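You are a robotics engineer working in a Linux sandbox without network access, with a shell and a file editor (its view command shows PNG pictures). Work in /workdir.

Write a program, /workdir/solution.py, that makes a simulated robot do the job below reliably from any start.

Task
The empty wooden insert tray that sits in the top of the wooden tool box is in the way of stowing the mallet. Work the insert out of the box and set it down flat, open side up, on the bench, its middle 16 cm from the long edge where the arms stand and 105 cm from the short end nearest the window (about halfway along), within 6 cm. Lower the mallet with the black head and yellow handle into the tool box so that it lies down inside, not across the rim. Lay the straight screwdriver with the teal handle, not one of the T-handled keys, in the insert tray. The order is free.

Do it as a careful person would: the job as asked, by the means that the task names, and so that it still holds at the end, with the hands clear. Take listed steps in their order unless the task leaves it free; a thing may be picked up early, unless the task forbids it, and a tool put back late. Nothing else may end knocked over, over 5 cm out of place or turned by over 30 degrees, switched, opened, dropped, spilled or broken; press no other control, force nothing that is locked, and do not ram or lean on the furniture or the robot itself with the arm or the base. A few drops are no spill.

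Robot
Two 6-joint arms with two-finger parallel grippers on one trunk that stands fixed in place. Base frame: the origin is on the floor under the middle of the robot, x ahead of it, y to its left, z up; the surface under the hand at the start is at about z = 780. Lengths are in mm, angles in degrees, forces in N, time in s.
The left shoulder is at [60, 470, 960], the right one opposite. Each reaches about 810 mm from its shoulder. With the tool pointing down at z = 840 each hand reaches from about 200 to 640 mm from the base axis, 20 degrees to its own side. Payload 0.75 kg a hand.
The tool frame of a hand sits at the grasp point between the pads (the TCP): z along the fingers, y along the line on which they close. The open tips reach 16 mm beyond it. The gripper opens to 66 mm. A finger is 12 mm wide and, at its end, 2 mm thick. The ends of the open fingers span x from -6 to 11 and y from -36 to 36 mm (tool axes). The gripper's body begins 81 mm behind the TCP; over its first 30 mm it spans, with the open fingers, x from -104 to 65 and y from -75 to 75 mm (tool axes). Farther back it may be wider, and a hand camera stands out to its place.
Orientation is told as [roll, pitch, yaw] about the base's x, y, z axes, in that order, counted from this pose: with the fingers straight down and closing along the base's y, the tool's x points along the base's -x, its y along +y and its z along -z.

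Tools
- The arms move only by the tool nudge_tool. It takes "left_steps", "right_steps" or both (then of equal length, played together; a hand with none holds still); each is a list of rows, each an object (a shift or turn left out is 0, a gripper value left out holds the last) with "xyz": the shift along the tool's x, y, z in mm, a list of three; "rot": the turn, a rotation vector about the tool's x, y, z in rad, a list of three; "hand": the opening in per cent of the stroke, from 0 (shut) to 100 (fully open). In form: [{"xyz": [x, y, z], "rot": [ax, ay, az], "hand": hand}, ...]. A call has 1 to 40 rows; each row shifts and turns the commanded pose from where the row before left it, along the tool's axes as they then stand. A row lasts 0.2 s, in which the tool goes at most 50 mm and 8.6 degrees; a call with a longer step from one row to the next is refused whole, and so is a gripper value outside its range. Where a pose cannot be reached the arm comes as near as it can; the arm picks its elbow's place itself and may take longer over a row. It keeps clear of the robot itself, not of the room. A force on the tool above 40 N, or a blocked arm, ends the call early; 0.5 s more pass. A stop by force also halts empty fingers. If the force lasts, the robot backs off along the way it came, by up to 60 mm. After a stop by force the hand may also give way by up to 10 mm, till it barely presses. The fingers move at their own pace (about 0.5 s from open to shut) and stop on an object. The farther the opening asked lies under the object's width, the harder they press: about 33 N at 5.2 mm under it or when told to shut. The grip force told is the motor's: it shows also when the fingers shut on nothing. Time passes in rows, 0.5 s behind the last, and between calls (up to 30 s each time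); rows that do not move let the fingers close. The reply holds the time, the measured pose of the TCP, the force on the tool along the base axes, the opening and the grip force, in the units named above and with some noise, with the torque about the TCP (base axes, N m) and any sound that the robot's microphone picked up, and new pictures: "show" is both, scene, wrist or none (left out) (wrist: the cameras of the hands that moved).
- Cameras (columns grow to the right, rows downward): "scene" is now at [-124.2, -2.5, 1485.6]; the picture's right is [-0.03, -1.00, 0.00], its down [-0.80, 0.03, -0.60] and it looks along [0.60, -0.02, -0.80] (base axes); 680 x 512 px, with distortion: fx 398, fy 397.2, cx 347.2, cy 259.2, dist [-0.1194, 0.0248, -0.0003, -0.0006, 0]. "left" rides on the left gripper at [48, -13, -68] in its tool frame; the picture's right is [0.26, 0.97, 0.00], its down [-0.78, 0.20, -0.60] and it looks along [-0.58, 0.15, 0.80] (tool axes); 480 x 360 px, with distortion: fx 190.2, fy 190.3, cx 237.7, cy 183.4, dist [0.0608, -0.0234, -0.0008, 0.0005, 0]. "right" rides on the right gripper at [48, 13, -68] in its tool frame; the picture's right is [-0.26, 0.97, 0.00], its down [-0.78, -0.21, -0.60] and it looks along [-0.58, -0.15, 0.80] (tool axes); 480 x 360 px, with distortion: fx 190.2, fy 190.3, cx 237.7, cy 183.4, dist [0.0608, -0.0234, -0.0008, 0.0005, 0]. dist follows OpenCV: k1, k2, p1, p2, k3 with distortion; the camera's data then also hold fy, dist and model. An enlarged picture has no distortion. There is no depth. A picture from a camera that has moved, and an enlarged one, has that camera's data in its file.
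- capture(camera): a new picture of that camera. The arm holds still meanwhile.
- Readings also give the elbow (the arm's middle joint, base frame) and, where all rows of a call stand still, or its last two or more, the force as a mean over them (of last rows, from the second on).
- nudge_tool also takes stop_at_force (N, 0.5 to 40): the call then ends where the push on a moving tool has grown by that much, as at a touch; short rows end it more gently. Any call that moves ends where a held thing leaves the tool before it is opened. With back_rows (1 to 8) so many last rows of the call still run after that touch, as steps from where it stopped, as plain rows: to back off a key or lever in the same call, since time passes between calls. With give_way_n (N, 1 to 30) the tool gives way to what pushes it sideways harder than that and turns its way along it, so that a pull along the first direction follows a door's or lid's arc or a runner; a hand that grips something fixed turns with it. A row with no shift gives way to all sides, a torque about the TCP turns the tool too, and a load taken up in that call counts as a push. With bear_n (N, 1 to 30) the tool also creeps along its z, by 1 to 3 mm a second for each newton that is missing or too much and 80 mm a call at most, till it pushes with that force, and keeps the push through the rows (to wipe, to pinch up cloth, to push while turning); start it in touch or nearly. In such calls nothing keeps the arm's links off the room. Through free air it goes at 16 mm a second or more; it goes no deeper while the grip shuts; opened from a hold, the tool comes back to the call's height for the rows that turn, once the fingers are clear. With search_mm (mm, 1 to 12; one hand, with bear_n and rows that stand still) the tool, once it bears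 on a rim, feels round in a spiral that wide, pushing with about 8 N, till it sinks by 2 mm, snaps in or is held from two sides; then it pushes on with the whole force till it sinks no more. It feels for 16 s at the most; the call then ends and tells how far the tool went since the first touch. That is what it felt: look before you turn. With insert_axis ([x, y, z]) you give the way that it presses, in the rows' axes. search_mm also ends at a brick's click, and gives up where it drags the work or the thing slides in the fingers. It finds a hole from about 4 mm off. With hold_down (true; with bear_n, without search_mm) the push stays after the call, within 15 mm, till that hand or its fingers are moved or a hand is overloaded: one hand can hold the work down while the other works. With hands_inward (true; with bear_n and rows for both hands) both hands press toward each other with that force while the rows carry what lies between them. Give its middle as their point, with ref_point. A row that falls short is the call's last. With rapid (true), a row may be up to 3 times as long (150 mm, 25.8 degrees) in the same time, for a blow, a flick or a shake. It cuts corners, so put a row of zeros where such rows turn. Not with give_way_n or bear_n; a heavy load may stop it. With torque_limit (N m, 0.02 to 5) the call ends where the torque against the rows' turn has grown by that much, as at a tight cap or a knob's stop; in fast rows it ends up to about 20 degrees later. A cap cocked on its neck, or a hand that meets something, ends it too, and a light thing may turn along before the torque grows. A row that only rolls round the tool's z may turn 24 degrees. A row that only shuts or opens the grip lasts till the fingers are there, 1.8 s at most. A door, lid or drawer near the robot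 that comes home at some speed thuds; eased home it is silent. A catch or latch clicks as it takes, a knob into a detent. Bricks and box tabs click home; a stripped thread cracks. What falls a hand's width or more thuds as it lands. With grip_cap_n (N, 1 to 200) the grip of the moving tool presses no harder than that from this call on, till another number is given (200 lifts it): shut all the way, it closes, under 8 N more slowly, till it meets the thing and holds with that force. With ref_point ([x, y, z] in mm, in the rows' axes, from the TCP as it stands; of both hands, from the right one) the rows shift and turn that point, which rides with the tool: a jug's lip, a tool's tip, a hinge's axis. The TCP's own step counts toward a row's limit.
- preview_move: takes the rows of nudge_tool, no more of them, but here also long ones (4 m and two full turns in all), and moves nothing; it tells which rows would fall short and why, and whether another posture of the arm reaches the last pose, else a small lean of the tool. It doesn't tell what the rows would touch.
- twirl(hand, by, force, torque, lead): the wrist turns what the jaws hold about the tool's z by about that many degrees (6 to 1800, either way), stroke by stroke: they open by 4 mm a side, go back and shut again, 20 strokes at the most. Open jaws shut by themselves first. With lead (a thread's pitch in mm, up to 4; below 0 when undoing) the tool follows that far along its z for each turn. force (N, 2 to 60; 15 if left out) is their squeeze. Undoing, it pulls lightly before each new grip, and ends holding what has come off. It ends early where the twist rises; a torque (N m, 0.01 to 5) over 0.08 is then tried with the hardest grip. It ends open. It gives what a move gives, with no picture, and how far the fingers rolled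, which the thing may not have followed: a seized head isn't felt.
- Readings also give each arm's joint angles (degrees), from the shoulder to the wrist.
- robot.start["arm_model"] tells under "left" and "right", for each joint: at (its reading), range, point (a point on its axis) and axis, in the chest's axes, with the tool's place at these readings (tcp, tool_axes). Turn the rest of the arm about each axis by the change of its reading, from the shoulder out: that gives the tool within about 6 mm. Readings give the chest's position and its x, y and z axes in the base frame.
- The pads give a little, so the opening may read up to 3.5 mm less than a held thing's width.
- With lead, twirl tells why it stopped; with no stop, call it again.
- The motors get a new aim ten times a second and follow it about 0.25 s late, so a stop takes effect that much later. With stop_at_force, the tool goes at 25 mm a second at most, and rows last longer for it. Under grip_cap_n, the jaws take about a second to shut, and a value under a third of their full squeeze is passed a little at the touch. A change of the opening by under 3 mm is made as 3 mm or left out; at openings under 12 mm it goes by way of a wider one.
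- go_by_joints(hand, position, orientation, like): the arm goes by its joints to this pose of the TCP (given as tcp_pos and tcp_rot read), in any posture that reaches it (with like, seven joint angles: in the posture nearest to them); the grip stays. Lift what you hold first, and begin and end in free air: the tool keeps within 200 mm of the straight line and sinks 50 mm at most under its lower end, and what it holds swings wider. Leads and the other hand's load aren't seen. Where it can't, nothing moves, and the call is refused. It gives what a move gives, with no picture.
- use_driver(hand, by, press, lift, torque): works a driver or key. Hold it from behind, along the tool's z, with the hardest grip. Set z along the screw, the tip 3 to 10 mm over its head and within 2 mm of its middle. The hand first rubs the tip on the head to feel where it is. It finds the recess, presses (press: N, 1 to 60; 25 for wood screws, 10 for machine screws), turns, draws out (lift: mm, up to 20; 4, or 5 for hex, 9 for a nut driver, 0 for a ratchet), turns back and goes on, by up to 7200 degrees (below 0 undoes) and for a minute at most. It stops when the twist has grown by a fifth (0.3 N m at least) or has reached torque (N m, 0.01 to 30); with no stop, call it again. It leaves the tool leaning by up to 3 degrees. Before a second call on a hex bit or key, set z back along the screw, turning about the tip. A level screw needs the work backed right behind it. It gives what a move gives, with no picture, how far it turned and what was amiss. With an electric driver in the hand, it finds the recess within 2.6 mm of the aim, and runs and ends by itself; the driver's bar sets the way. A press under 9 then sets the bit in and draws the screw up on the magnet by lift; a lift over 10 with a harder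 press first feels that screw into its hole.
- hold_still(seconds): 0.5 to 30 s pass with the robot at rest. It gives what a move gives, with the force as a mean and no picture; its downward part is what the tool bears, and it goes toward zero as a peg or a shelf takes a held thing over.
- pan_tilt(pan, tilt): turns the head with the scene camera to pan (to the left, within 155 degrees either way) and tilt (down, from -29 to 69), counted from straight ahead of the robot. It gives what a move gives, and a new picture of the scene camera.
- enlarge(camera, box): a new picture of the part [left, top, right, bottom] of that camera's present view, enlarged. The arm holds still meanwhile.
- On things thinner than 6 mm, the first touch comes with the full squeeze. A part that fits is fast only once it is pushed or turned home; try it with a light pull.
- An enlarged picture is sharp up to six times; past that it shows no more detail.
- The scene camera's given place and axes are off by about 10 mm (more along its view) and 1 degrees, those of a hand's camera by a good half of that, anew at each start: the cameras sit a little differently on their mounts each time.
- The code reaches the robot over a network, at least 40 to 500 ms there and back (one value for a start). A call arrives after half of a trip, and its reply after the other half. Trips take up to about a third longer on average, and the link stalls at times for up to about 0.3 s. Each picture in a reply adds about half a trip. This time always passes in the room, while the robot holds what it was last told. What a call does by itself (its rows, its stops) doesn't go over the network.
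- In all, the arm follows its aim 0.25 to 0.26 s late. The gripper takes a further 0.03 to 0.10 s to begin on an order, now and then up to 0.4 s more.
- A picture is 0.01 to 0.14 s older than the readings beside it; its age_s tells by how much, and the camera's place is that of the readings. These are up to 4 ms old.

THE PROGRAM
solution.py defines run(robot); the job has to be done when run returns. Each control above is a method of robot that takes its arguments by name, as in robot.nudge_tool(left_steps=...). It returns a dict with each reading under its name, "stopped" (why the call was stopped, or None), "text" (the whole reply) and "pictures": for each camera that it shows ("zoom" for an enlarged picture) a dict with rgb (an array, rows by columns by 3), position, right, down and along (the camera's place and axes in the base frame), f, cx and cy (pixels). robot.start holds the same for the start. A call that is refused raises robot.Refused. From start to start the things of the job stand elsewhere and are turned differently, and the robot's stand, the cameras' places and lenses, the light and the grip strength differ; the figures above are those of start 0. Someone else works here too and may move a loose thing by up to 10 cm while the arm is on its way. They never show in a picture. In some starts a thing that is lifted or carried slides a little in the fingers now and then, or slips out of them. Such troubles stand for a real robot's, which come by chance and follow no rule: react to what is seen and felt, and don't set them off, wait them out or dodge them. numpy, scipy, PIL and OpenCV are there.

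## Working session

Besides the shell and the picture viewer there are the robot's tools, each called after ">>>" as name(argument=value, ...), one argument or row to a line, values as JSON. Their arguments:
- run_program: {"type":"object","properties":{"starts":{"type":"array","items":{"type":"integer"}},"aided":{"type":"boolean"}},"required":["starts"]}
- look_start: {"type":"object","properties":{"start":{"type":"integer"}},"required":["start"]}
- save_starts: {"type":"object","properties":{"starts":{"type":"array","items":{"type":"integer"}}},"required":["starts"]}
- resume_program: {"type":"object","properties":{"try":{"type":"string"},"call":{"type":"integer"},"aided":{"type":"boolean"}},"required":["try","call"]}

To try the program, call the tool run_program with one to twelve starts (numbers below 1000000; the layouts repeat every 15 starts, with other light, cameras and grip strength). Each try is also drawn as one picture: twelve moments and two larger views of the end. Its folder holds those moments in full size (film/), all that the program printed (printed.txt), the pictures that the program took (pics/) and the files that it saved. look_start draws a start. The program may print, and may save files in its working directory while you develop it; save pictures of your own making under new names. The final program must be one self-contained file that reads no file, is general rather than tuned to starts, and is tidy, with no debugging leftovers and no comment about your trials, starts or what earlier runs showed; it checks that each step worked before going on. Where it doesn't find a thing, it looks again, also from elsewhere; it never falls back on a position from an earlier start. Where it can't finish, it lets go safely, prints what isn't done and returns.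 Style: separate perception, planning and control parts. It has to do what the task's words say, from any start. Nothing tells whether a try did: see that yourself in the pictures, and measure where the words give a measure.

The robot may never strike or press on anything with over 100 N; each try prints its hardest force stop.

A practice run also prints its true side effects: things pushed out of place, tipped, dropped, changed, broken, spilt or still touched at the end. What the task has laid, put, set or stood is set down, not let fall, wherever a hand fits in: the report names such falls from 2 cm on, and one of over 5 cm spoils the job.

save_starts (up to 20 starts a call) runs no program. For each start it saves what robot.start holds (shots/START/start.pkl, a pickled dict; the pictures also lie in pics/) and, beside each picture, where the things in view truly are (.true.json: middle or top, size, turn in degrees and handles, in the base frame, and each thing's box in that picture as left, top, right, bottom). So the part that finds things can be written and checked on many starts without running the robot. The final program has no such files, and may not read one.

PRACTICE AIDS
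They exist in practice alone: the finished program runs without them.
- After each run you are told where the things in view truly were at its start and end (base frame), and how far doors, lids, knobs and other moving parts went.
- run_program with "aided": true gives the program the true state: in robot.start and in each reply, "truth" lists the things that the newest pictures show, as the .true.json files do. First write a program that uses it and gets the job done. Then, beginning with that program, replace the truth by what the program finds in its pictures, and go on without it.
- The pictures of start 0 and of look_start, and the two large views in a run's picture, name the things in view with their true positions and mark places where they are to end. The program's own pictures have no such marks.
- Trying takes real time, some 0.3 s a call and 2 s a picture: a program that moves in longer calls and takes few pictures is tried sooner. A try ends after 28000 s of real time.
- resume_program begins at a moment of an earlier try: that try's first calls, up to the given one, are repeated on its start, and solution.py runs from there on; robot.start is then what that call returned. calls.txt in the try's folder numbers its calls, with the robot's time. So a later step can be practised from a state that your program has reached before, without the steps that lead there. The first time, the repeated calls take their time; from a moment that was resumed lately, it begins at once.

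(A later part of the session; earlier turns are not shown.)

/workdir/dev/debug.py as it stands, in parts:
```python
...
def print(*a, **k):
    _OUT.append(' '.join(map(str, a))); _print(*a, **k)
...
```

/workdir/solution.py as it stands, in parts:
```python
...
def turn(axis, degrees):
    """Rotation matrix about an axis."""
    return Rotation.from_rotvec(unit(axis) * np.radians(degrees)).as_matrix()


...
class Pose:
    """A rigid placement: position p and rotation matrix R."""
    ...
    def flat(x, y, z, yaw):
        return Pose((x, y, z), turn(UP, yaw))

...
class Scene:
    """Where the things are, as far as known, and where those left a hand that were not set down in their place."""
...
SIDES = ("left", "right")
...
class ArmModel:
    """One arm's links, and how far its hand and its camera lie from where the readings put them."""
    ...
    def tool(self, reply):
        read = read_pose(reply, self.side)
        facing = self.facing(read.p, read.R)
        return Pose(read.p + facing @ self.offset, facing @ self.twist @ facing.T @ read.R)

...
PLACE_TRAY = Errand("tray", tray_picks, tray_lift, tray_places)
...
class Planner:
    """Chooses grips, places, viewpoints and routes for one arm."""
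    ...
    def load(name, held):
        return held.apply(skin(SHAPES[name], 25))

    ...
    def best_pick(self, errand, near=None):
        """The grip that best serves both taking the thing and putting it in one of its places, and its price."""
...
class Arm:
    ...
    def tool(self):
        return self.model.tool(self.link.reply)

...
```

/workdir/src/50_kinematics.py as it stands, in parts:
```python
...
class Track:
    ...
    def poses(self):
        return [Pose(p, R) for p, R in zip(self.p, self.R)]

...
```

```bash
cd /workdir && sed -n 1,117p src/60_grasps.py && sed -n 214,400p src/60_grasps.py
```

```text
# ----------------------------------------------------------------------------
# Planning: how to take each thing and where to put it
# ----------------------------------------------------------------------------

LEAST_EASE = 0.2
FINGER_ROOM = 62.0
CARRY_GAPS = {"tray": 22.0, "mallet": 32.0, "screwdriver": 15.0}
WORK_WIDTH = 1120.0  # the stretch of the bench before the robot over which the hands move
BALANCE = 50.0  # along the mallet's handle
LANE, HANDY_AHEAD = 250.0, 80.0  # the mallet lies handy in a lane along the box's end, a little beyond the box's middle
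SIDE_LEANS = (0, -20, 20)
FAR_LEANS = [lean for lean in itertools.product(range(-48, 49, 8), repeat=2) if np.hypot(*lean) < 58]


@dataclass
class Pick:
    """A grip: the jaws come in opened so far from that distance and shut at tool.

    The thing then has the pose held in the tool frame. A thin part does not show in the jaws' opening,
    and the fingertips may feel for the floor only where that is firm.
    """
    tool: Pose
    held: Pose
    opening: float
    distance: float
    cost: float
    thin: bool = False
    firm: bool = True

    @property
    def ready(self):
        return backed(self.tool, self.distance)


@dataclass
class Place:
    """Poses of the thing: above its place, and at rest."""
    above: Pose
    rest: Pose
    cost: float


def pinching(point, yaw, pitch, roll, opening, floor):
    """A leaning tool with its lowest fingertip on the floor and the middle of its pads on either side of the point."""
    tool = leaning_tool(point, yaw, pitch, roll)
    tool = tool.shifted(UP * (floor - tool.apply(fingertips(opening))[:, 2].min()))
    pinch = tool.apply((PAD_MIDDLE, 0, 0))
    pinch += tool.R[:, 2] * (pinch[2] - point[2]) / -tool.R[2, 2]
    return tool.shifted((point - pinch) * [1, 1, 0])


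def tray_picks(scene, offsets=(0,)):
    """Pinches on a wall, so far from its middle, with the tool leaning along that wall."""
    tray = scene.poses["tray"]
    firm = scene.tray_seated or (tray.tilt < 3 and not scene.tray_at_box)
    floor, distance, most_lean = (TRAY_WALL, 55.0, 35) if firm else (TRAY_WALL - 1, 80.0, 50)
    for side, offset, flip, pitch in itertools.product(range(4), offsets, (0, 180), range(-most_lean, most_lean + 1, 5)):
        middle = direction(90 * side) * (TRAY_HALF[side % 2] - TRAY_WALL / 2) + direction(90 * side + 90) * offset
        tool = pinching(middle + (TRAY_WALL + TRAY_HEIGHT) / 2 * UP, 90 * side + 90 + flip, pitch, 0, 0, floor)
        faces_away = tray.R @ tool.R[:, 0] @ (1, 0, 0) > 0.5
        cost = 0.004 * abs(pitch) + 0.002 * abs(offset) + 0.03 * (side % 2 == 0) + 0.05 * faces_away
        twist = abs(tray.R @ direction(90 * side + 90) @ UP)  # of the tray's weight across the narrow pads
        yield Pick(tray @ tool, tool.inverse(), 40.0, distance, cost + 0.6 * twist ** 2, firm=firm)


def tray_pulls(scene):
    return tray_picks(scene, (0, -25, 25, -45, 45, -60, 60))


def tray_lift(scene):
    """The motion that lifts the tray clear; over the box it ends level and in line with the ledges."""
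    box, tray = scene.poses["box"], scene.poses["tray"]
    if not scene.tray_at_box:
        return [Pose(25 * UP + 20 * tray.R[:, 2])]
    local = box.inverse() @ tray
    return [box @ Pose.flat(0, local.p[1], BOX_HEIGHT + 28, 180 * round(local.yaw / 180)) @ tray.inverse()]


def tray_slide(scene):
    """How far the seated tray must slide along the ledges to leave finger room at the end that faces its goal."""
    box = scene.poses["box"]
    toward = np.sign(box.local(scene.tray_goal)[1])
    room = BOX_INNER[1] - TRAY_HALF[1] - toward * box.local(scene.poses["tray"].p)[1]
    return -toward * max(FINGER_ROOM - room, 0.0) * box.R[:, 1]


def best_shift(scene, name, cost):
    """Of the shifts over the bench that bring a thing up against nothing, the one with the lowest cost."""
    points, walls = scene.poses[name].apply(skin(SHAPES[name], 12)), scene.blocks(name) + STAND_BLOCKS
    shifts = [direction(way) * length for way in range(0, 360, 15) for length in (25, 40, 55, 75, 100)]
    for shift in sorted(shifts + [np.zeros(3)], key=cost):
        gaps = Room.nearest(walls, points + np.linspace(0, 1, 11)[:, None, None] * shift)
        if gaps.min() > min(gaps[0] - 2, 12):
            return shift


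def crowding(handle, blocks):
    """How much room the blocks take from fingers that are to grip the screwdriver's handle at that pose."""
    return max(0.0, FINGER_ROOM - 12 - Room.nearest(blocks, handle.apply(skin(DRIVER_BLOCKS[:1], 12))[None])[0])


def tray_aside(scene):
    """The shift that takes the tray away from the screwdriver, and little from its goal."""
    tray, driver = scene.poses["tray"], scene.poses["screwdriver"]
    return best_shift(scene, "tray", lambda shift: crowding(driver, placed(TRAY_BLOCKS, tray.shifted(shift)))
                      + 0.3 * np.linalg.norm(tray.p + shift - scene.tray_goal) + 0.1 * np.linalg.norm(shift))


def tray_back(scene):
    """The shift that brings the tray nearest to its goal."""
    return best_shift(scene, "tray", lambda shift: np.linalg.norm(scene.poses["tray"].p + shift - scene.tray_goal))


def tray_places(scene):
    """Near the goal, and leaving the fingers room beside a screwdriver that lies close."""
    goal, yaw = scene.tray_goal, scene.bench.yaw
    offsets = [(x, y) for x in (-24, -12, 0, 12, 24) for y in (-24, -12, 0, 12, 24) if np.hypot(x, y) < 36]
def driver_places(scene):
    tray = scene.poses["tray"]
    middle = (BLADE[1] + HANDLE[0]) / 2
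    for yaw, shift in itertools.product(range(0, 360, 15), (0, 15, -15)):
        origin = direction(yaw) * (shift - middle)
        rest = tray @ lying_driver(origin[0], origin[1], yaw, TRAY_WALL)
        yield Place(rest.shifted(40 * UP), rest, 0.003 * abs(shift) + 0.001 * abs(wrap(yaw - 45, 90)))


@dataclass
class Errand:
    """A way to move a thing, by functions of the scene: the grips, the motions that follow, and the places, if it is lifted."""
    name: str
    picks: Callable
    motions: Callable
    places: Callable = None


def lifting(height):
    return lambda scene: [Pose(height * UP)]


def sliding(shift_for):
    return lambda scene: [Pose(shift_for(scene))]


PLACE_TRAY = Errand("tray", tray_picks, tray_lift, tray_places)
SLIDE_TRAY = Errand("tray", tray_pulls, sliding(tray_slide))
DRAW_TRAY_ASIDE = Errand("tray", tray_pulls, sliding(tray_aside))
DRAW_TRAY_BACK = Errand("tray", tray_pulls, sliding(tray_back))
STOW_MALLET = Errand("mallet", mallet_picks, lifting(40.0), mallet_places)
DRAW_MALLET = Errand("mallet", mallet_pulls, sliding(mallet_slide))
LAY_DRIVER = Errand("screwdriver", driver_picks, lifting(46.0), driver_places)
DRAW_DRIVER = Errand("screwdriver", driver_pulls, sliding(driver_slide))


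class Chances:
    """Points over the bench, each weighted by the chance that a missing thing lies there."""

    def __init__(self, scene, name, head, shoulders):
        self.blocks, self.hints = scene.blocks(name), []
        points = np.array([(x, y, BENCH_Z + 20) for x in range(220, 820, 30) for y in range(-600, 600, 30)], float)
        self.points = points[np.min([np.linalg.norm(points - shoulder, axis=1) for shoulder in shoulders], axis=0) < 740]
        unseen = ~head.shows(self.points, self.blocks) & ~np.array([scene.holds("box", point, 25) for point in self.points])
        self.weights = 0.15 + 0.6 * unseen

    def hint(self, point, spread, weight):
        """Adds weight around a point, unless that has been done before."""
        if all(np.linalg.norm(point - hint) > 40 for hint in self.hints):
            self.hints.append(point)
            cloud = (*point[:2], BENCH_Z + 20) + np.random.default_rng(0).normal(0, (spread, spread, 0), (80, 3))
            self.points, self.weights = np.concatenate([self.points, cloud]), np.r_[self.weights, np.full(80, weight / 80)]

    def rule_out(self, view):
        self.weights = self.weights * (1 - 0.85 * view.clarity(self.points, self.blocks))


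class Planner:
    """Chooses grips, places, viewpoints and routes for one arm."""

    def __init__(self, model, scene):
        self.model, self.scene = model, scene

    def surroundings(self, name, at):
        """Splits what surrounds a thing at a place into walls, and surfaces that it may rest on."""
        walls, close = list(STAND_BLOCKS), [BENCH_BLOCK]
        for other, pose in self.scene.others(name).items():
            blocks = placed(SHAPES[other], pose)
            if (name, other) == ("tray", "box") and pose.local(at.p)[2] > BOX_HEIGHT - 10:
                close, blocks = close + blocks, []
            elif other in ("box", "tray") and self.scene.holds(other, at.p):
                close.append(blocks.pop(0))
            walls += blocks
        return walls, close

    @staticmethod
    def load(name, held):
        return held.apply(skin(SHAPES[name], 25))

    def pick_ease(self, errand, pick, way, wanted):
        name, lifts = errand.name, errand.places is not None
        walls, close = self.surroundings(name, self.scene.poses[name])
        thing = placed(SHAPES[name], self.scene.poses[name])
        inside = [block for other in self.scene.contents(name) for block in placed(SHAPES[other], self.scene.poses[other])]
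        ease = Room(self.model, walls + inside, close + thing, pick.opening).ease([pick.ready, pick.tool], wanted)
        if ease <= wanted:
            return ease
        ample_reach = LIFTING_REACH if lifts and name == "mallet" else AMPLE_REACH
        room = Room(self.model, walls, close, pick.opening, ample_reach=ample_reach)
        return min(ease, room.ease([pick.tool] + way + ([] if lifts else [backed(way[-1], pick.distance)]), wanted))

    def winding(self, start, goal):
        """The cost of the wrist's roll between two tool poses, which has to go the long way round its end stop."""
        first, last = (self.model.joints(tool.p[None], tool.R[None])[0][0, -1] for tool in (start, goal))
        return 0.002 * max(0.0, abs(last - first) - 130)

    def best_place(self, errand, held, start, limit=np.inf, per_mm=0.0):
        """The cheapest place for a tool that starts at that pose, and its price; lack of room counts toward that."""
        best, load, grip = None, self.load(errand.name, held), held.inverse()
        rooms = {}
        for place in sorted(errand.places(self.scene), key=lambda place: place.cost):
            cost = place.cost + per_mm * sum(start.gap(place.above @ grip))
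            cost += self.winding(start, place.above @ grip) if cost < limit else 0.0
            if cost >= limit:
                continue
            key = tuple(self.scene.holds(case, place.rest.p) for case in ("box", "tray"))
            if key not in rooms:
                rooms[key] = Room(self.model, *self.surroundings(errand.name, place.rest), 40.0, load)
            wanted = max(LEAST_EASE, 1 + cost - limit)
            ease = rooms[key].ease([place.above @ grip, place.rest @ grip], wanted)
            if ease > wanted:
                best, limit = place, cost + 1 - ease
        return best, limit

    def best_pick(self, errand, near=None):
        """The grip that best serves both taking the thing and putting it in one of its places, and its price."""
        options, motions = [], errand.motions(self.scene)
        reach_only = Room(self.model, [])
        for pick in errand.picks(self.scene):
            way = [motion @ pick.tool for motion in motions]
            reach = min(1.0, reach_only.reach(Track([pick.ready, pick.tool] + way, 100.0)).min())
            cost = pick.cost + (0.0 if near is None else 0.002 * sum(near.gap(pick.ready)))
            if reach > LEAST_EASE:
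                options.append((cost + 1 - reach, cost, pick, way))
        best, limit, tried = None, np.inf, 0
        for bound, cost, pick, way in sorted(options, key=lambda option: option[0]):
            if bound >= limit or tried > (15 if best else 60):
                break
            ease = self.pick_ease(errand, pick, way, max(LEAST_EASE, 1 + cost - limit))
            price = cost + 1 - ease
            if ease <= LEAST_EASE or price >= limit:
                continue
            tried += 1
            place, extra = self.best_place(errand, pick.held, way[-1], limit - price) if errand.places else (True, 0.0)
            if place:
                best, limit = pick, price + extra
        return best, limit

    def route(self, start, goal, opening, name=None, held=None):
        """A way between two tool poses, or None; name and held tell what is carried.

        A load is kept low, so that it would not fall far, and the tray stays in line with the box while it is over it.
        """
        walls = STAND_BLOCKS + [BENCH_BLOCK] + self.scene.blocks(name)
        room = Room(self.model, walls, (), opening, held and self.load(name, held))
        stops = [start, goal]
        if name == "tray" and self.scene.holds("box", (start @ held).p):
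            along = self.scene.poses["box"].R[:, 1]
            stops.insert(1, start.shifted(along * (along @ ((goal @ held).p - (start @ held).p))))
        legs = [name and Router(room, a, b, CARRY_GAPS[name]).lowest() for a, b in zip(stops, stops[1:])]
        if all(legs):
            return [start] + [pose for leg in legs for pose in leg[1:]]
        return Router(room, start, goal, 18.0).roomiest(90) or Router(room, start, goal, 8.0).roomiest(150)

    def viewpoint(self, view, points, weights):
        """The tool pose from which the hand's camera, which took that view, sees the points best, and its worth."""
        room, blocks = Room(self.model, STAND_BLOCKS + self.scene.blocks()), self.scene.blocks()
        camera = copy.copy(view)
        camera.screens = [block.grown(4) for block in placed(finger_blocks(STROKE), self.model.camera.inverse())]
        best, most = None, 0.0
        for way, reach, height, spin, pitch in itertools.product(
                range(-60, 61, 15), (300, 400, 480, 550), (200, 280), (-60, 0, 60, 140, -140), (0, 20)):
            position = self.model.shoulder * [1, 1, 0] + direction(way) * reach + (BENCH_Z + height) * UP
            tool = leaning_tool(position, way + 180, pitch) @ Pose.flat(0, 0, 0, spin)
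            if abs(position[1]) > WORK_WIDTH / 2 or room.reach(Track([tool]))[0] < 0.6:
                continue
            camera.pose = tool @ self.model.camera
            worth = weights @ camera.clarity(points, blocks) * (1 - 0.001 * abs(spin))
            if worth > most and room.gap(Track([tool]))[0] > 50:
                best, most = tool, worth
        return best, most
```

```bash
cd /workdir && sed -n 175,215p src/32_cases.py; cat dev/exp_common.py | head -50; cat dev/drop.py; grep -n "^def leaning_tool" -A8 src/*.py; grep -n "^def finger_blocks" -A16 src/*.py;  grep -n "^def fingertips" -A5 src/*.py; grep -n "^STAND_FRONT\|^STAND_BLOCKS\|^PAD_MIDDLE" -A2 src/*.py; cat dev/debug.py | head -70
```

```text
    shown = [(view, tray.apply(TRAY.shown(view, tray, others))) for view in views]
    return sum((edge_support(view, pieces) - GOOD_FIT) @ view.sample(unexplained(view, box), view.project(pieces)).mean(axis=1)
               for view, pieces in shown if len(pieces))


def find_fallen_tray(views, box, others, fell, level_poses, known):
    """The best of some level poses and of all in which the tray may lie aslant, or None; known is its former pose, or None."""
    options = [(pose, tray_evidence(views, pose, box, others) + 3) for pose in level_poses]
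    for guess in fallen_tray_guesses(views, box, others, fell) + ([known] if known else []):
        pose, _ = fit_shape(views, TRAY, others, guess, (8, 6, 5, 3, 3, 2.5))
        options.append((pose, tray_evidence(views, pose, box, others) - 0.2 * sum(guess.gap(pose))))
    return best_fit(options, 4.0)


import pickle
np.set_printoptions(precision=1,suppress=True,linewidth=200)
def rd(rep,h): return Pose(rep[h+'_tcp_pos'],Rotation.from_euler('xyz',rep[h+'_tcp_rot'],degrees=True).as_matrix()@TOOL_DOWN)
def tp(p,yaw=0,pitch=0,roll=0): return Pose(p,turn(UP,yaw)@turn([1,0,0],roll)@turn([0,1,0],-pitch)@TOOL_DOWN)
class X:
    def __init__(s,robot):
        s.r=robot;s.last=robot.start;s.log=[('start',robot.start)];s.cmd={h:rd(s.last,h) for h in('left','right')};s.k={h:Kinematics(robot.start,h) for h in s.cmd}
    def keep(s,tag,rep):
        if 'left_tcp_pos' in rep: s.last=rep
        s.log.append((tag,rep));return rep
    def go(s,h,T,tag='go',mm=25,deg=6,hand=None,rest=0,**kw):
        a=s.cmd[h];d,g=a.gap(T);n=int(min(40-rest,max(1,np.ceil(d/mm),np.ceil(g/deg))));rows=[];prev=a
        for i in range(n):
            b=a.toward(T,(i+1)/n);st=prev.inverse()@b;prev=b
            rows.append({'xyz':st.p.tolist(),'rot':Rotation.from_matrix(st.R).as_rotvec().tolist()})
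            if hand is not None: rows[-1]['hand']=hand
        rep=s.keep(tag,s.r.nudge_tool(**{h+'_steps':rows+[{}]*rest},**kw));s.cmd[h]=T
        if rep['stopped']:
            m=rd(rep,h);u=np.clip((m.p-a.p)@(T.p-a.p)/max(d*d,1e-6),0,1);s.cmd[h]=a.toward(T,u)
        s.show(h,tag);return rep
    def hold(s,h,t):
        s.keep('hold',s.r.hold_still(seconds=t));s.show(h,'hold')
    def show(s,h,tag):
        rep=s.last;m=rd(rep,h);c=s.cmd[h]
        print(tag,h[0],'t',rep['time'],'cmd',c.p,'err',m.p-c.p,Rotation.from_matrix(m.R@c.R.T).as_rotvec(degrees=True),'F',rep[h+'_force'],'w',rep[h+'_gripper_width'],rep[h+'_grasp_force'],(rep['stopped'] or '')[:70])
    def tr(s,name):
        for t in s.last.get('truth',[]):
            if t['name']==name and 'centre' in t: print('   truth',name,t['centre'],t['yaw'],t['tilt'],t['foot_top_z']);return t
    def save(s): pickle.dump(s.log,open('log.pkl','wb'))


# ---- development only: lets go of the load on purpose, to practise the recovery
import os
_rng = np.random.default_rng(int.from_bytes(os.urandom(4), 'little'))
_DROPPED = []
_travel = Job.travel
def _drop_travel(self, arm, goal, load=None, within=None):
    if not load or load.name != DROP_NAME or _DROPPED:
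        return _travel(self, arm, goal, load, within)
    _DROPPED.append(1)
    route = self.planners[arm.side].route(arm.tool, goal, arm.opening, load.name, load.held)
    poses = Track(route, 5.0, 2.0).poses()
    share = _rng.uniform(*DROP_RANGE) if DROP_RANGE[0] >= 0 else _rng.uniform(*((0.33, 0.39) if (arm.tool @ load.held).p[1] < 0 and abs((arm.tool @ load.held).yaw) < 90 else (0.72, 0.84)))
    aside = _rng.normal(0, DROP_ASIDE)
    poses = poses[1:max(2, int(share * len(poses)))]
    poses = [p.shifted((aside * (i + 1) / len(poses), 0, 0)) for i, p in enumerate(poses)]
    arm.steer(poses[3::4] + poses[-1:], Arm.CAREFUL)
    print(f"DROP at share {share:.2f} aside {aside:.1f}: {self.scene.poses['box'].inverse() @ arm.tool @ load.held}")
    arm.set_jaws(arm.opening + 9)
    arm.move([arm.tool.shifted(25 * UP)])
    arm.set_jaws(0)
    self.check_grip(arm, load)
Job.travel = _drop_travel
class _Enough(Exception): pass
_stock = Job.take_stock
def _drop_stock(self, doubted=()):
    if _DROPPED and DROP_ONLY_LOOK:
        self.park()
        v = self.head_view(*HEAD_VIEWS[0]); self.observer.locate('tray', [v])
        for side, y, yaw in (('left', 150, 150), ('right', -100, -150)):
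            arm = self.arms[side]; arm.set_jaws(STROKE)
            box = self.scene.poses['box']
            with contextlib.suppress(Setback):
                self.travel(arm, leaning_tool(box.apply((-40, y, 300)), yaw, 20))
                self.observer.locate('tray', self.glance(arm))
            self.park()
        raise _Enough()
    _stock(self, doubted)
    if _DROPPED and DROP_NAME != "screwdriver" and DROP_NAME not in self.undone(): raise _Enough()
Job.take_stock = _drop_stock
_work = Job.work
def _drop_work(self):
    _DROPPED.clear()
    try: return _work(self)
    except _Enough: return ['practice ended early']
Job.work = _drop_work
src/50_kinematics.py:76:def leaning_tool(position, yaw, pitch=0.0, roll=0.0):
src/50_kinematics.py-77-    """A tool pose with its x toward yaw; pitch leans the wrist that way, roll leans it sideways."""
src/50_kinematics.py-78-    return Pose(position, turn(UP, yaw + 180) @ turn([1, 0, 0], roll) @ turn([0, 1, 0], -pitch) @ TOOL_DOWN)
src/50_kinematics.py-79-
src/50_kinematics.py-80-
src/50_kinematics.py-81-def backed(tool, distance):
src/50_kinematics.py-82-    return tool.shifted(-distance * tool.R[:, 2])
src/50_kinematics.py-83-
src/50_kinematics.py-84-
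src/25_robot_shape.py:14:def finger_blocks(opening):
src/25_robot_shape.py-15-    """Both fingers, in steps from the tip back."""
src/25_robot_shape.py-16-    steps = ((TIP, 2, -4, 10, 7), (2, -14, -8, 15, 14), (-14, -30, -11, 18, 23),
src/25_robot_shape.py-17-             (-30, -44, -13, 23, 31), (-44, -81, -18, 30, 42))
src/25_robot_shape.py-18-    return [Block((x0, s * opening / 2, z0), (x1, s * (opening / 2 + thick), z1))
src/25_robot_shape.py-19-            for s in (-1, 1) for z0, z1, x0, x1, thick in steps]
src/25_robot_shape.py-20-
src/25_robot_shape.py-21-
src/25_robot_shape.py-22-def fingertips(opening):
src/25_robot_shape.py-23-    return np.array([(x, s * (opening / 2 + 1), TIP) for x in (-3, 9) for s in (-1, 1)])
src/25_robot_shape.py-24-
src/25_robot_shape.py-25-
src/25_robot_shape.py-26-def finger_edges(side, opening):
src/25_robot_shape.py-27-    """The fingers' outline as the camera on that hand sees it."""
src/25_robot_shape.py-28-    near, y, end = (-1 if side == "left" else 1), opening / 2 + 1.2, 20.7
src/25_robot_shape.py-29-    edges = [((8.2, near * (y - 2.5), end), (13.2, near * (y + 8.7), -5)), ((8.2, -near * y, end), (14, -near * y, -5))]
src/25_robot_shape.py-30-    for s in (-1, 1):
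src/25_robot_shape.py:22:def fingertips(opening):
src/25_robot_shape.py-23-    return np.array([(x, s * (opening / 2 + 1), TIP) for x in (-3, 9) for s in (-1, 1)])
src/25_robot_shape.py-24-
src/25_robot_shape.py-25-
src/25_robot_shape.py-26-def finger_edges(side, opening):
src/25_robot_shape.py-27-    """The fingers' outline as the camera on that hand sees it."""
src/25_robot_shape.py:9:STAND_FRONT = 182.0
src/25_robot_shape.py:10:STAND_BLOCKS = [Block((-200, -640, 700), (STAND_FRONT, 640, 838))] + [
src/25_robot_shape.py-11-    Block((-30, s * 385, 838), (145, s * 555, 985)) for s in (-1, 1)]
src/25_robot_shape.py-12-


# ---- development only
import pickle, time as _time, functools, traceback
np.set_printoptions(precision=1, suppress=True, linewidth=200)
Pose.__repr__ = lambda self: f"{np.round(self.p, 1).tolist()} {np.round(Rotation.from_matrix(self.R).as_euler('xyz', degrees=True), 1).tolist()}"
_LOG = []
_OUT = []
_print = print
def print(*a, **k):
    _OUT.append(' '.join(map(str, a))); _print(*a, **k)
_TRUTH = {}
def _desc(tool):
    z = tool.R[:, 2]
    return f"{tool.p} x{heading(tool.R[:,0]):.0f} t{np.degrees(np.arccos(np.clip(-z[2],-1,1))):.0f}>{heading(-z):.0f}"
def _true(name):
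    t = _TRUTH.get({'box': 'wooden tool box', 'tray': 'tool tray', 'mallet': 'rubber mallet', 'screwdriver': 'teal screwdriver'}[name])
    if not t: return None
    c = np.array(t['centre'], float)
    if name == 'box': return c - (7, 0, 89), t['yaw'] + 90, t['tilt']
    if name == 'tray': return c - (0, 0, 14), t['yaw'] + 90, t['tilt']
    if name == 'mallet': return c + direction(t['yaw']) * 130.5, t['yaw'] + 180, t['tilt']
    return c - direction(t['yaw']) * 42.5, t['yaw'], t['tilt']
def _err(name, pose):
    t = _true(name)
    if t is not None and name == 'mallet':
        c = np.array(_TRUTH['rubber mallet']['centre'], float)
        return f" ERRmid {pose.apply((130.5, 0, 0)) - c + (0, 0, 6.8)} {wrap(pose.yaw - t[1]):.1f} truetilt {t[2]}"
    return '' if t is None else f" ERR {pose.p - t[0]} {wrap(pose.yaw - t[1]):.1f} truetilt {t[2]}"
def _wrap(cls, name, after):
    f = getattr(cls, name)
    @functools.wraps(f)
    def g(self, *a, **k):
        t0 = _time.process_time(); r = f(self, *a, **k); dt = _time.process_time() - t0
        m = after(self, r, *a, **k)
        if m: _OUT.append(' '.join((f"[{len(_LOG)}] {m}" + (f" ({dt:.0f}s)" if dt > 2 else '')).split()))
        return r
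    setattr(cls, name, g)
def _call(self, r, control, **k):
    _LOG.append((control, k, r))
    for t in r.get('truth', []) or []:
        if 'centre' in t: _TRUTH[t['name']] = t
    if r.get('stopped'): return 'STOP ' + r['stopped'][:110].replace('stopped in ', '').replace('the force on the tool ', '').replace('by as much as was asked; the commanded pose now', '')
_wrap(Link, 'call', _call)
def _armstate(a, t): 
    return f"{a.side[0]} {_desc(t)} off {a.tool.p - t.p} {a.tool.gap(t)[1]:.1f} lead {a.aim.p - a.read.p} F {np.round(a.link.reply[a.side + '_force'])} w {a.opening}"
_wrap(Arm, 'move', lambda s, r, poses, *a, **k: f"move{len(poses)} " + _armstate(s, poses[-1]))
_wrap(Arm, 'feel', lambda s, r, t, *a, **k: f"feel {r:.1f} " + _armstate(s, t))
_wrap(Arm, 'set_jaws', lambda s, r, o: f"jaws {o} -> {s.opening} F {np.round(s.link.reply[s.side + '_force'])} grip {s.link.reply[s.side + '_grasp_force']} dz {s.model.offset[2]:.1f}" if o == 0 else None)
_wrap(Observer, 'locate', lambda s, r, name, v, *a: f"locate {name} {r} " + (f"{s.scene.poses[name].p} {s.scene.poses[name].yaw:.1f}" + _err(name, s.scene.poses[name]) if name in s.scene.poses else '') if name != 'box' or not r or len(_LOG) < 18 else None)
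_wrap(Observer, 'locate_by_hand', lambda s, r, name, side, reply: f"byhand {name} {r} {s.models[side].offset} {Pose(R=s.models[side].twist).six()[3:]} " + (f"{s.scene.poses[name].p} {s.scene.poses[name].yaw:.1f}" + _err(name, s.scene.poses[name]) if name in s.scene.poses else '') if name == 'mallet' else None)
_wrap(Observer, 'calibrate_hand', lambda s, r, side, *a, **k: f"hand {side[0]} {s.models[side].offset} {Pose(R=s.models[side].twist).six()[3:]}" if r else None)
_wrap(Observer, 'calibrate', lambda s, r, *a: f"calibrate {r} {s.head_error.six()}")
_wrap(Observer, 'held_tray', lambda s, r, v, tool, held: f"held tray {(held.inverse() @ r).six()} tilt {(tool @ r).tilt:.1f}" + _err('tray', tool @ r))
_wrap(Observer, 'held_tool', lambda s, r, name, v, tool, held: f"held {name} {r[0].inverse().p} d {(held.inverse() @ r[0]).six()[3:]} hand {(tool.inverse() @ r[1]).six()} tilt {(r[1] @ r[0]).tilt:.1f}" + _err(name, r[1] @ r[0]))
_wrap(Arm, 'touch_down', lambda s, r: f"touch {s.tool.p} F {np.round(s.link.reply[s.side + '_force'])}")
_wrap(Planner, 'best_pick', lambda s, r, e, *a, **k: f"pick {s.model.side[0]} {e.name}_{'pick' if e.places else 'pull'} {r[1]:.2f} {_desc(r[0].tool)}" if r[0] else None)
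_wrap(Planner, 'route', lambda s, r, a, b, o, name=None, held=None: f"route {name} {[np.round(p.p).astype(int).tolist() for p in r] if r else r}" if name else None)
_wrap(Planner, 'viewpoint', lambda s, r, *a: f"viewpoint {s.model.side[0]} {r[1]:.0f}")
_wrap(Job, 'survey', lambda s, r: f"bench {s.scene.bench} goal {s.scene.tray_goal}")
_VIEWS = []
def _snap(self, name):
    f = getattr(Observer, name)
    def g(self, thing, views, *a):
        _VIEWS.append((len(_LOG), name, thing, [dict(rgb=v.rgb, pose=(v.pose.p, v.pose.R), focal=v.focal, centre=v.centre, dist=v.dist, screens=[(b.low, b.high, b.frame.p, b.frame.R) for b in v.screens]) for v in views],
                       {k: (p.p, p.R) for k, p in self.scene.poses.items()}, [(x.p, x.R) if isinstance(x, Pose) else [(b.low, b.high, b.frame.p, b.frame.R) for b in x] for x in a], {k: _true(k) for k in SHAPES}))
        return f(self, thing, views, *a)
    setattr(Observer, name, g)
_snap(None, 'locate'); _snap(None, 'held_tool')
_fit_mallet = Observer.fit_mallet
```

```bash
cd /workdir && cat > dev/t90.py <<'E'
import sys, pickle; sys.path.insert(0,'/workdir')
from solution import *
np.set_printoptions(precision=1,suppress=True)
start=pickle.load(open('shots/0/start.pkl','rb'))
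for bx,by,gx,gy in ((340,-20,350,330),(440,30,450,380),(390,-20,400,330),(325,-47,350,280)):
  for lean in (90,75,60):
    scene=Scene(); scene.poses['box']=Pose.flat(bx,by,780,0); scene.bench=Pose.flat(gx-160,gy-1050,780,0)
    R=turn([1,0,0],-lean)
    foot=np.array([bx,by+200+1+min(196*np.cos(np.radians(lean)),178/np.tan(np.radians(lean))),780])
    scene.poses['tray']=Pose(foot-R@np.array([0,98,0]),R)
    out=[]
    for side in SIDES:
        pl=Planner(ArmModel(start,side),scene)
        pick,price=pl.best_pick(PLACE_TRAY)
        if pick: out.append((side,round(price,2),round(pick.cost,2),pick.tool.p,pick.tool.R[:,2].round(2).tolist(),pick.tool.R[:,0].round(2).tolist()))
    print(bx,by,lean,scene.tray_at_box,out)
E
python dev/t90.py; sed -n 86,175p src/50_kinematics.py
```

```text
340 -20 90 False [('left', np.float64(0.93), np.float64(0.0), array([343., 203., 973.]), [0.0, -1.0, -0.0], [-1.0, 0.0, -0.0])]
340 -20 75 False [('left', np.float64(0.79), np.float64(0.0), array([343. , 200. , 972.1]), [-0.0, -0.97, -0.26], [-1.0, 0.0, -0.0])]
340 -20 60 False [('left', np.float64(0.48), np.float64(0.48), array([449. , 247.6, 878.5]), [0.0, -0.87, -0.5], [0.0, 0.5, -0.87])]
440 30 90 False [('left', np.float64(0.86), np.float64(0.0), array([443., 253., 973.]), [0.0, -1.0, -0.0], [-1.0, 0.0, -0.0])]
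440 30 75 False [('left', np.float64(0.59), np.float64(0.59), array([549. , 273.8, 883.3]), [0.0, -0.97, -0.26], [0.0, 0.26, -0.97])]
440 30 60 False [('left', np.float64(0.48), np.float64(0.48), array([549. , 297.6, 878.5]), [0.0, -0.87, -0.5], [0.0, 0.5, -0.87])]
390 -20 90 False [('left', np.float64(0.86), np.float64(0.0), array([393., 203., 973.]), [0.0, -1.0, -0.0], [-1.0, 0.0, -0.0])]
390 -20 75 False [('left', np.float64(0.59), np.float64(0.59), array([499. , 223.8, 883.3]), [0.0, -0.97, -0.26], [0.0, 0.26, -0.97])]
390 -20 60 False [('left', np.float64(0.48), np.float64(0.48), array([499. , 247.6, 878.5]), [0.0, -0.87, -0.5], [0.0, 0.5, -0.87])]
325 -47 90 False [('left', np.float64(0.96), np.float64(0.0), array([328., 176., 973.]), [0.0, -1.0, -0.0], [-1.0, 0.0, -0.0])]
325 -47 75 False [('left', np.float64(0.84), np.float64(0.0), array([328. , 173. , 972.1]), [-0.0, -0.97, -0.26], [-1.0, 0.0, -0.0])]
325 -47 60 False [('left', np.float64(0.8), np.float64(0.0), array([328. , 174.6, 958.1]), [0.0, -0.87, -0.5], [-1.0, 0.0, -0.0])]
    """Finds poses from start to goal between which an arm keeps a clearance, or near either end what it has there."""

    MOST_TURN = 160.0  # on one leg, so that the sense of the turn is beyond doubt

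    def __init__(self, room, start, goal, clearance):
        self.room, self.start, self.goal, self.clearance = room, start, goal, clearance
        self.ends = Track([start, goal], 1e4, 360.0)
        self.end_gaps, self.least_reach = room.gap(self.ends) - 3, min(0.4, room.reach(self.ends).min() - 0.05)

    @staticmethod
    def length(a, b):
        distance, angle = a.gap(b)
        return np.hypot(distance, 1.5 * angle) + 15

    def cost(self, a, b):
        """The length of a straight leg, weighted by its lack of room and height; infinite if it is barred."""
        track = Track([a, b], 30.0, 12.0)
        reach = self.room.reach(track)
        if reach.min() < self.least_reach or a.gap(b)[1] > self.MOST_TURN:
            return np.inf
        gap = self.room.gap(track)
        least_gap = (self.end_gaps + 0.2 * np.linalg.norm(track.p[:, None] - self.ends.p, axis=2)).min(axis=1)
        if (gap < np.minimum(least_gap, self.clearance)).any():
            return np.inf
        unease = (np.maximum(0, 1 - gap / 45) ** 2 * 12 + np.maximum(0, 1 - reach) ** 2 * 4
                  + np.clip((BENCH_Z + 200 - track.p[:, 2]) / 200, 0, 1) * 3)
        return self.length(a, b) * (1 + unease.mean())

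    def lowest(self):
        """The lowest way that goes straight up, across and straight down; None if all such are barred."""
        start, goal = self.start, self.goal
        middle = Pose((start.p + goal.p) / 2, start.toward(goal, 0.5).R)
        for top in max(start.p[2], goal.p[2]) + np.array([0, 5, 10, 20, 35, 50]):
            for half_turn in (middle.R, turn(UP, 180) @ middle.R):
                way = [start, *(Pose((*pose.p[:2], top), pose.R) for pose in (start, Pose(middle.p, half_turn), goal)), goal]
                if self.room.reach(Track(way)).min() > self.least_reach and all(
                        np.isfinite(self.cost(a, b)) for a, b in zip(way, way[1:])):
                    return way
        return None

    def stations(self, count):
        """Start, goal and roomy poses around them, turned about the vertical."""
        rng, start, goal = np.random.default_rng(1), self.start, self.goal
        nodes = [start, goal]
        for _ in range(count * 12):
            base = nodes[rng.integers(2)]
            inward = (self.room.model.shoulder - base.p) * [1, 1, 0]
            if rng.random() < 0.4:
                position, spin = base.p + inward * rng.uniform(0, 0.3) + UP * rng.uniform(10, 200), rng.normal(0, 10)
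            else:
                position = start.p + rng.random() * (goal.p - start.p) + inward * rng.uniform(0, 0.35) + rng.normal(0, 50, 3)
                position[2], spin = rng.uniform(BENCH_Z + 100, BENCH_Z + 340), rng.uniform(-180, 180)
            node = Pose(position, turn(UP, spin) @ base.R)
            if self.room.ease([node], 0.45) > 0.45:
                nodes.append(node)
                if len(nodes) == count:
                    break
        return nodes

    def roomiest(self, count):
        """The cheapest way over so many stations; None if there is none."""
        start, goal = self.start, self.goal
        if self.cost(start, goal) < (8.0 if start.gap(goal)[0] < 160 else 1.15) * self.length(start, goal):
            return [start, goal]
        nodes = self.stations(count)
        costs = np.array([[self.length(a, b) for b in nodes] for a in nodes])
        known = np.zeros(costs.shape, bool)
        for _ in range(1500):
            total, before = dijkstra(costs, indices=0, return_predecessors=True)
            if not np.isfinite(total[1]):
                return None
            path = [1]
            while path[0] != 0:
                path.insert(0, before[path[0]])
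            unknown = [(i, j) for i, j in zip(path, path[1:]) if not known[i, j]]
            if not unknown:
                return [nodes[i] for i in path]
            for i, j in unknown:
                costs[i, j] = costs[j, i] = self.cost(nodes[i], nodes[j])
                known[i, j] = known[j, i] = True
        return None
```

```bash
cd /workdir && grep -n "^def fit_shape" -A32 src/30_camera.py; grep -n "^class Joinery" -A28 src/30_camera.py; grep -n "^def best_fit" -A6 src/*.py; grep -n "^GOOD_FIT\|^LYING_DRIFT" src/*.py; grep -n "^def wrap" -A4 src/10_geometry.py; grep -n "def tilt" -A3 src/10_geometry.py; sed -n 70,110p dev/debug.py | cut -c1-200
```

```text
219:def fit_shape(views, shape, others, guess, sigma, pivot=None, starts=150):
220-    """Fits a thing's edges; sigma tells how far it may be shifted and turned about the pivot, else its own frame.
221-
222-    Returns the pose and the share of the edges that were found, which is None if too little is in sight.
223-    """
224-    sigma = np.array(sigma, float)
225-    free = np.eye(6)[sigma > 0]
226-    pivot, score = pivot or guess, None
227-    offset = pivot.inverse() @ guess
228-    for scale in (1.0, 0.35, 0.15):
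229-        shown = [(view, offset.apply(shape.shown(view, pivot @ offset, others))) for view in views]
230-        if sum(len(seen) for _, seen in shown) < 10:
231-            return pivot @ offset, None
232-        measures = [(view, lambda x, frame=view.pose.inverse() @ pivot, p=seen: (frame @ Pose.small(x @ free)).apply(p))
233-                    for view, seen in shown if len(seen)]
234-        x, score, _ = fit_edges(measures, sigma[sigma > 0] * scale, starts)
235-        pivot = pivot @ Pose.small(x @ free)
236-    return pivot @ offset, score
237-
238-
239-def best_fit(fits, least=GOOD_FIT):
240-    """The pose of the best of some fits, if it is good."""
241-    pose, score = max(fits, key=lambda fit: fit[1] or 0.0, default=(None, None))
242-    return pose if score and score > least else None
243-
244-
176:class Joinery:
177-    """The edges of a thing that is made of blocks."""
178-
179-    def __init__(self, edges, length, blocks):
180-        self.pieces, self.blocks = edge_pieces(edges, length), blocks
181-
182-    def shown(self, view, pose, others):
183-        return visible_pieces(view, self.pieces, pose, others + placed(self.blocks, pose))
184-
185-
186-class Turnery:
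187-    """The outline of a thing that is made of turned parts."""
188-
189-    PIECE_PIXELS = 14
190-
191-    def __init__(self, parts):
192-        self.parts = parts
193-
194-    @staticmethod
195-    def outline(part, camera, step):
196-        """A part's outline as a camera sees it, in pieces that each span the angle step (rad)."""
197-        q = camera.local(part.mesh)
198-        q = q[(q[:, 2] > 15) & (np.abs(q[:, :2]).max(axis=1) < 2.5 * q[:, 2])]
199-        if len(q) < 3:
200-            return np.zeros((0, 7, 3))
201-        flat = np.c_[q[:, :2], np.ones(len(q))] / q[:, 2:]
202-        ring = cv2.convexHull(flat[:, :2].astype(np.float32), returnPoints=False)[:, 0]
203-        ring = flat[np.r_[ring, ring[0]]]
204-        along = np.r_[0, np.cumsum(np.linalg.norm(np.diff(ring[:, :2], axis=0), axis=1))]
src/30_camera.py:239:def best_fit(fits, least=GOOD_FIT):
src/30_camera.py-240-    """The pose of the best of some fits, if it is good."""
src/30_camera.py-241-    pose, score = max(fits, key=lambda fit: fit[1] or 0.0, default=(None, None))
src/30_camera.py-242-    return pose if score and score > least else None
src/30_camera.py-243-
src/30_camera.py-244-
src/30_camera.py:5:GOOD_FIT = 0.55
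src/36_observer.py:8:LYING_DRIFT = (6, 6, 0, 0, 0, 2)
28:def wrap(degrees, period=360.0):
29-    return (degrees + period / 2) % period - period / 2
30-
31-
32-class Pose:
85:    def tilt(self):
86-        return float(np.degrees(np.arccos(np.clip(self.R[2, 2], -1, 1))))
87-
88-
_fit_mallet = Observer.fit_mallet
def _fm(self, views, held, sigma, pivot=None):
    if pivot: _VIEWS.append((len(_LOG), 'locate', 'mallet', [dict(rgb=v.rgb, pose=(v.pose.p, v.pose.R), focal=v.focal, centre=v.centre, dist=v.dist, screens=[(b.low, b.high, b.frame.p, b.frame.R) for 
    return _fit_mallet(self, views, held, sigma, pivot)
Observer.fit_mallet = _fm
_run = run
def run(robot):
    _LOG.clear(); _OUT.clear(); _VIEWS.clear(); _TRUTH.clear()
    try: _run(robot)
    except Exception: traceback.print_exc(file=__import__('sys').stdout)
    finally:
        pickle.dump(dict(start=robot.start, log=_LOG, views=_VIEWS), open('log.pkl', 'wb')); open('dbg.txt', 'w').write('\n'.join(_OUT) + '\n')
```

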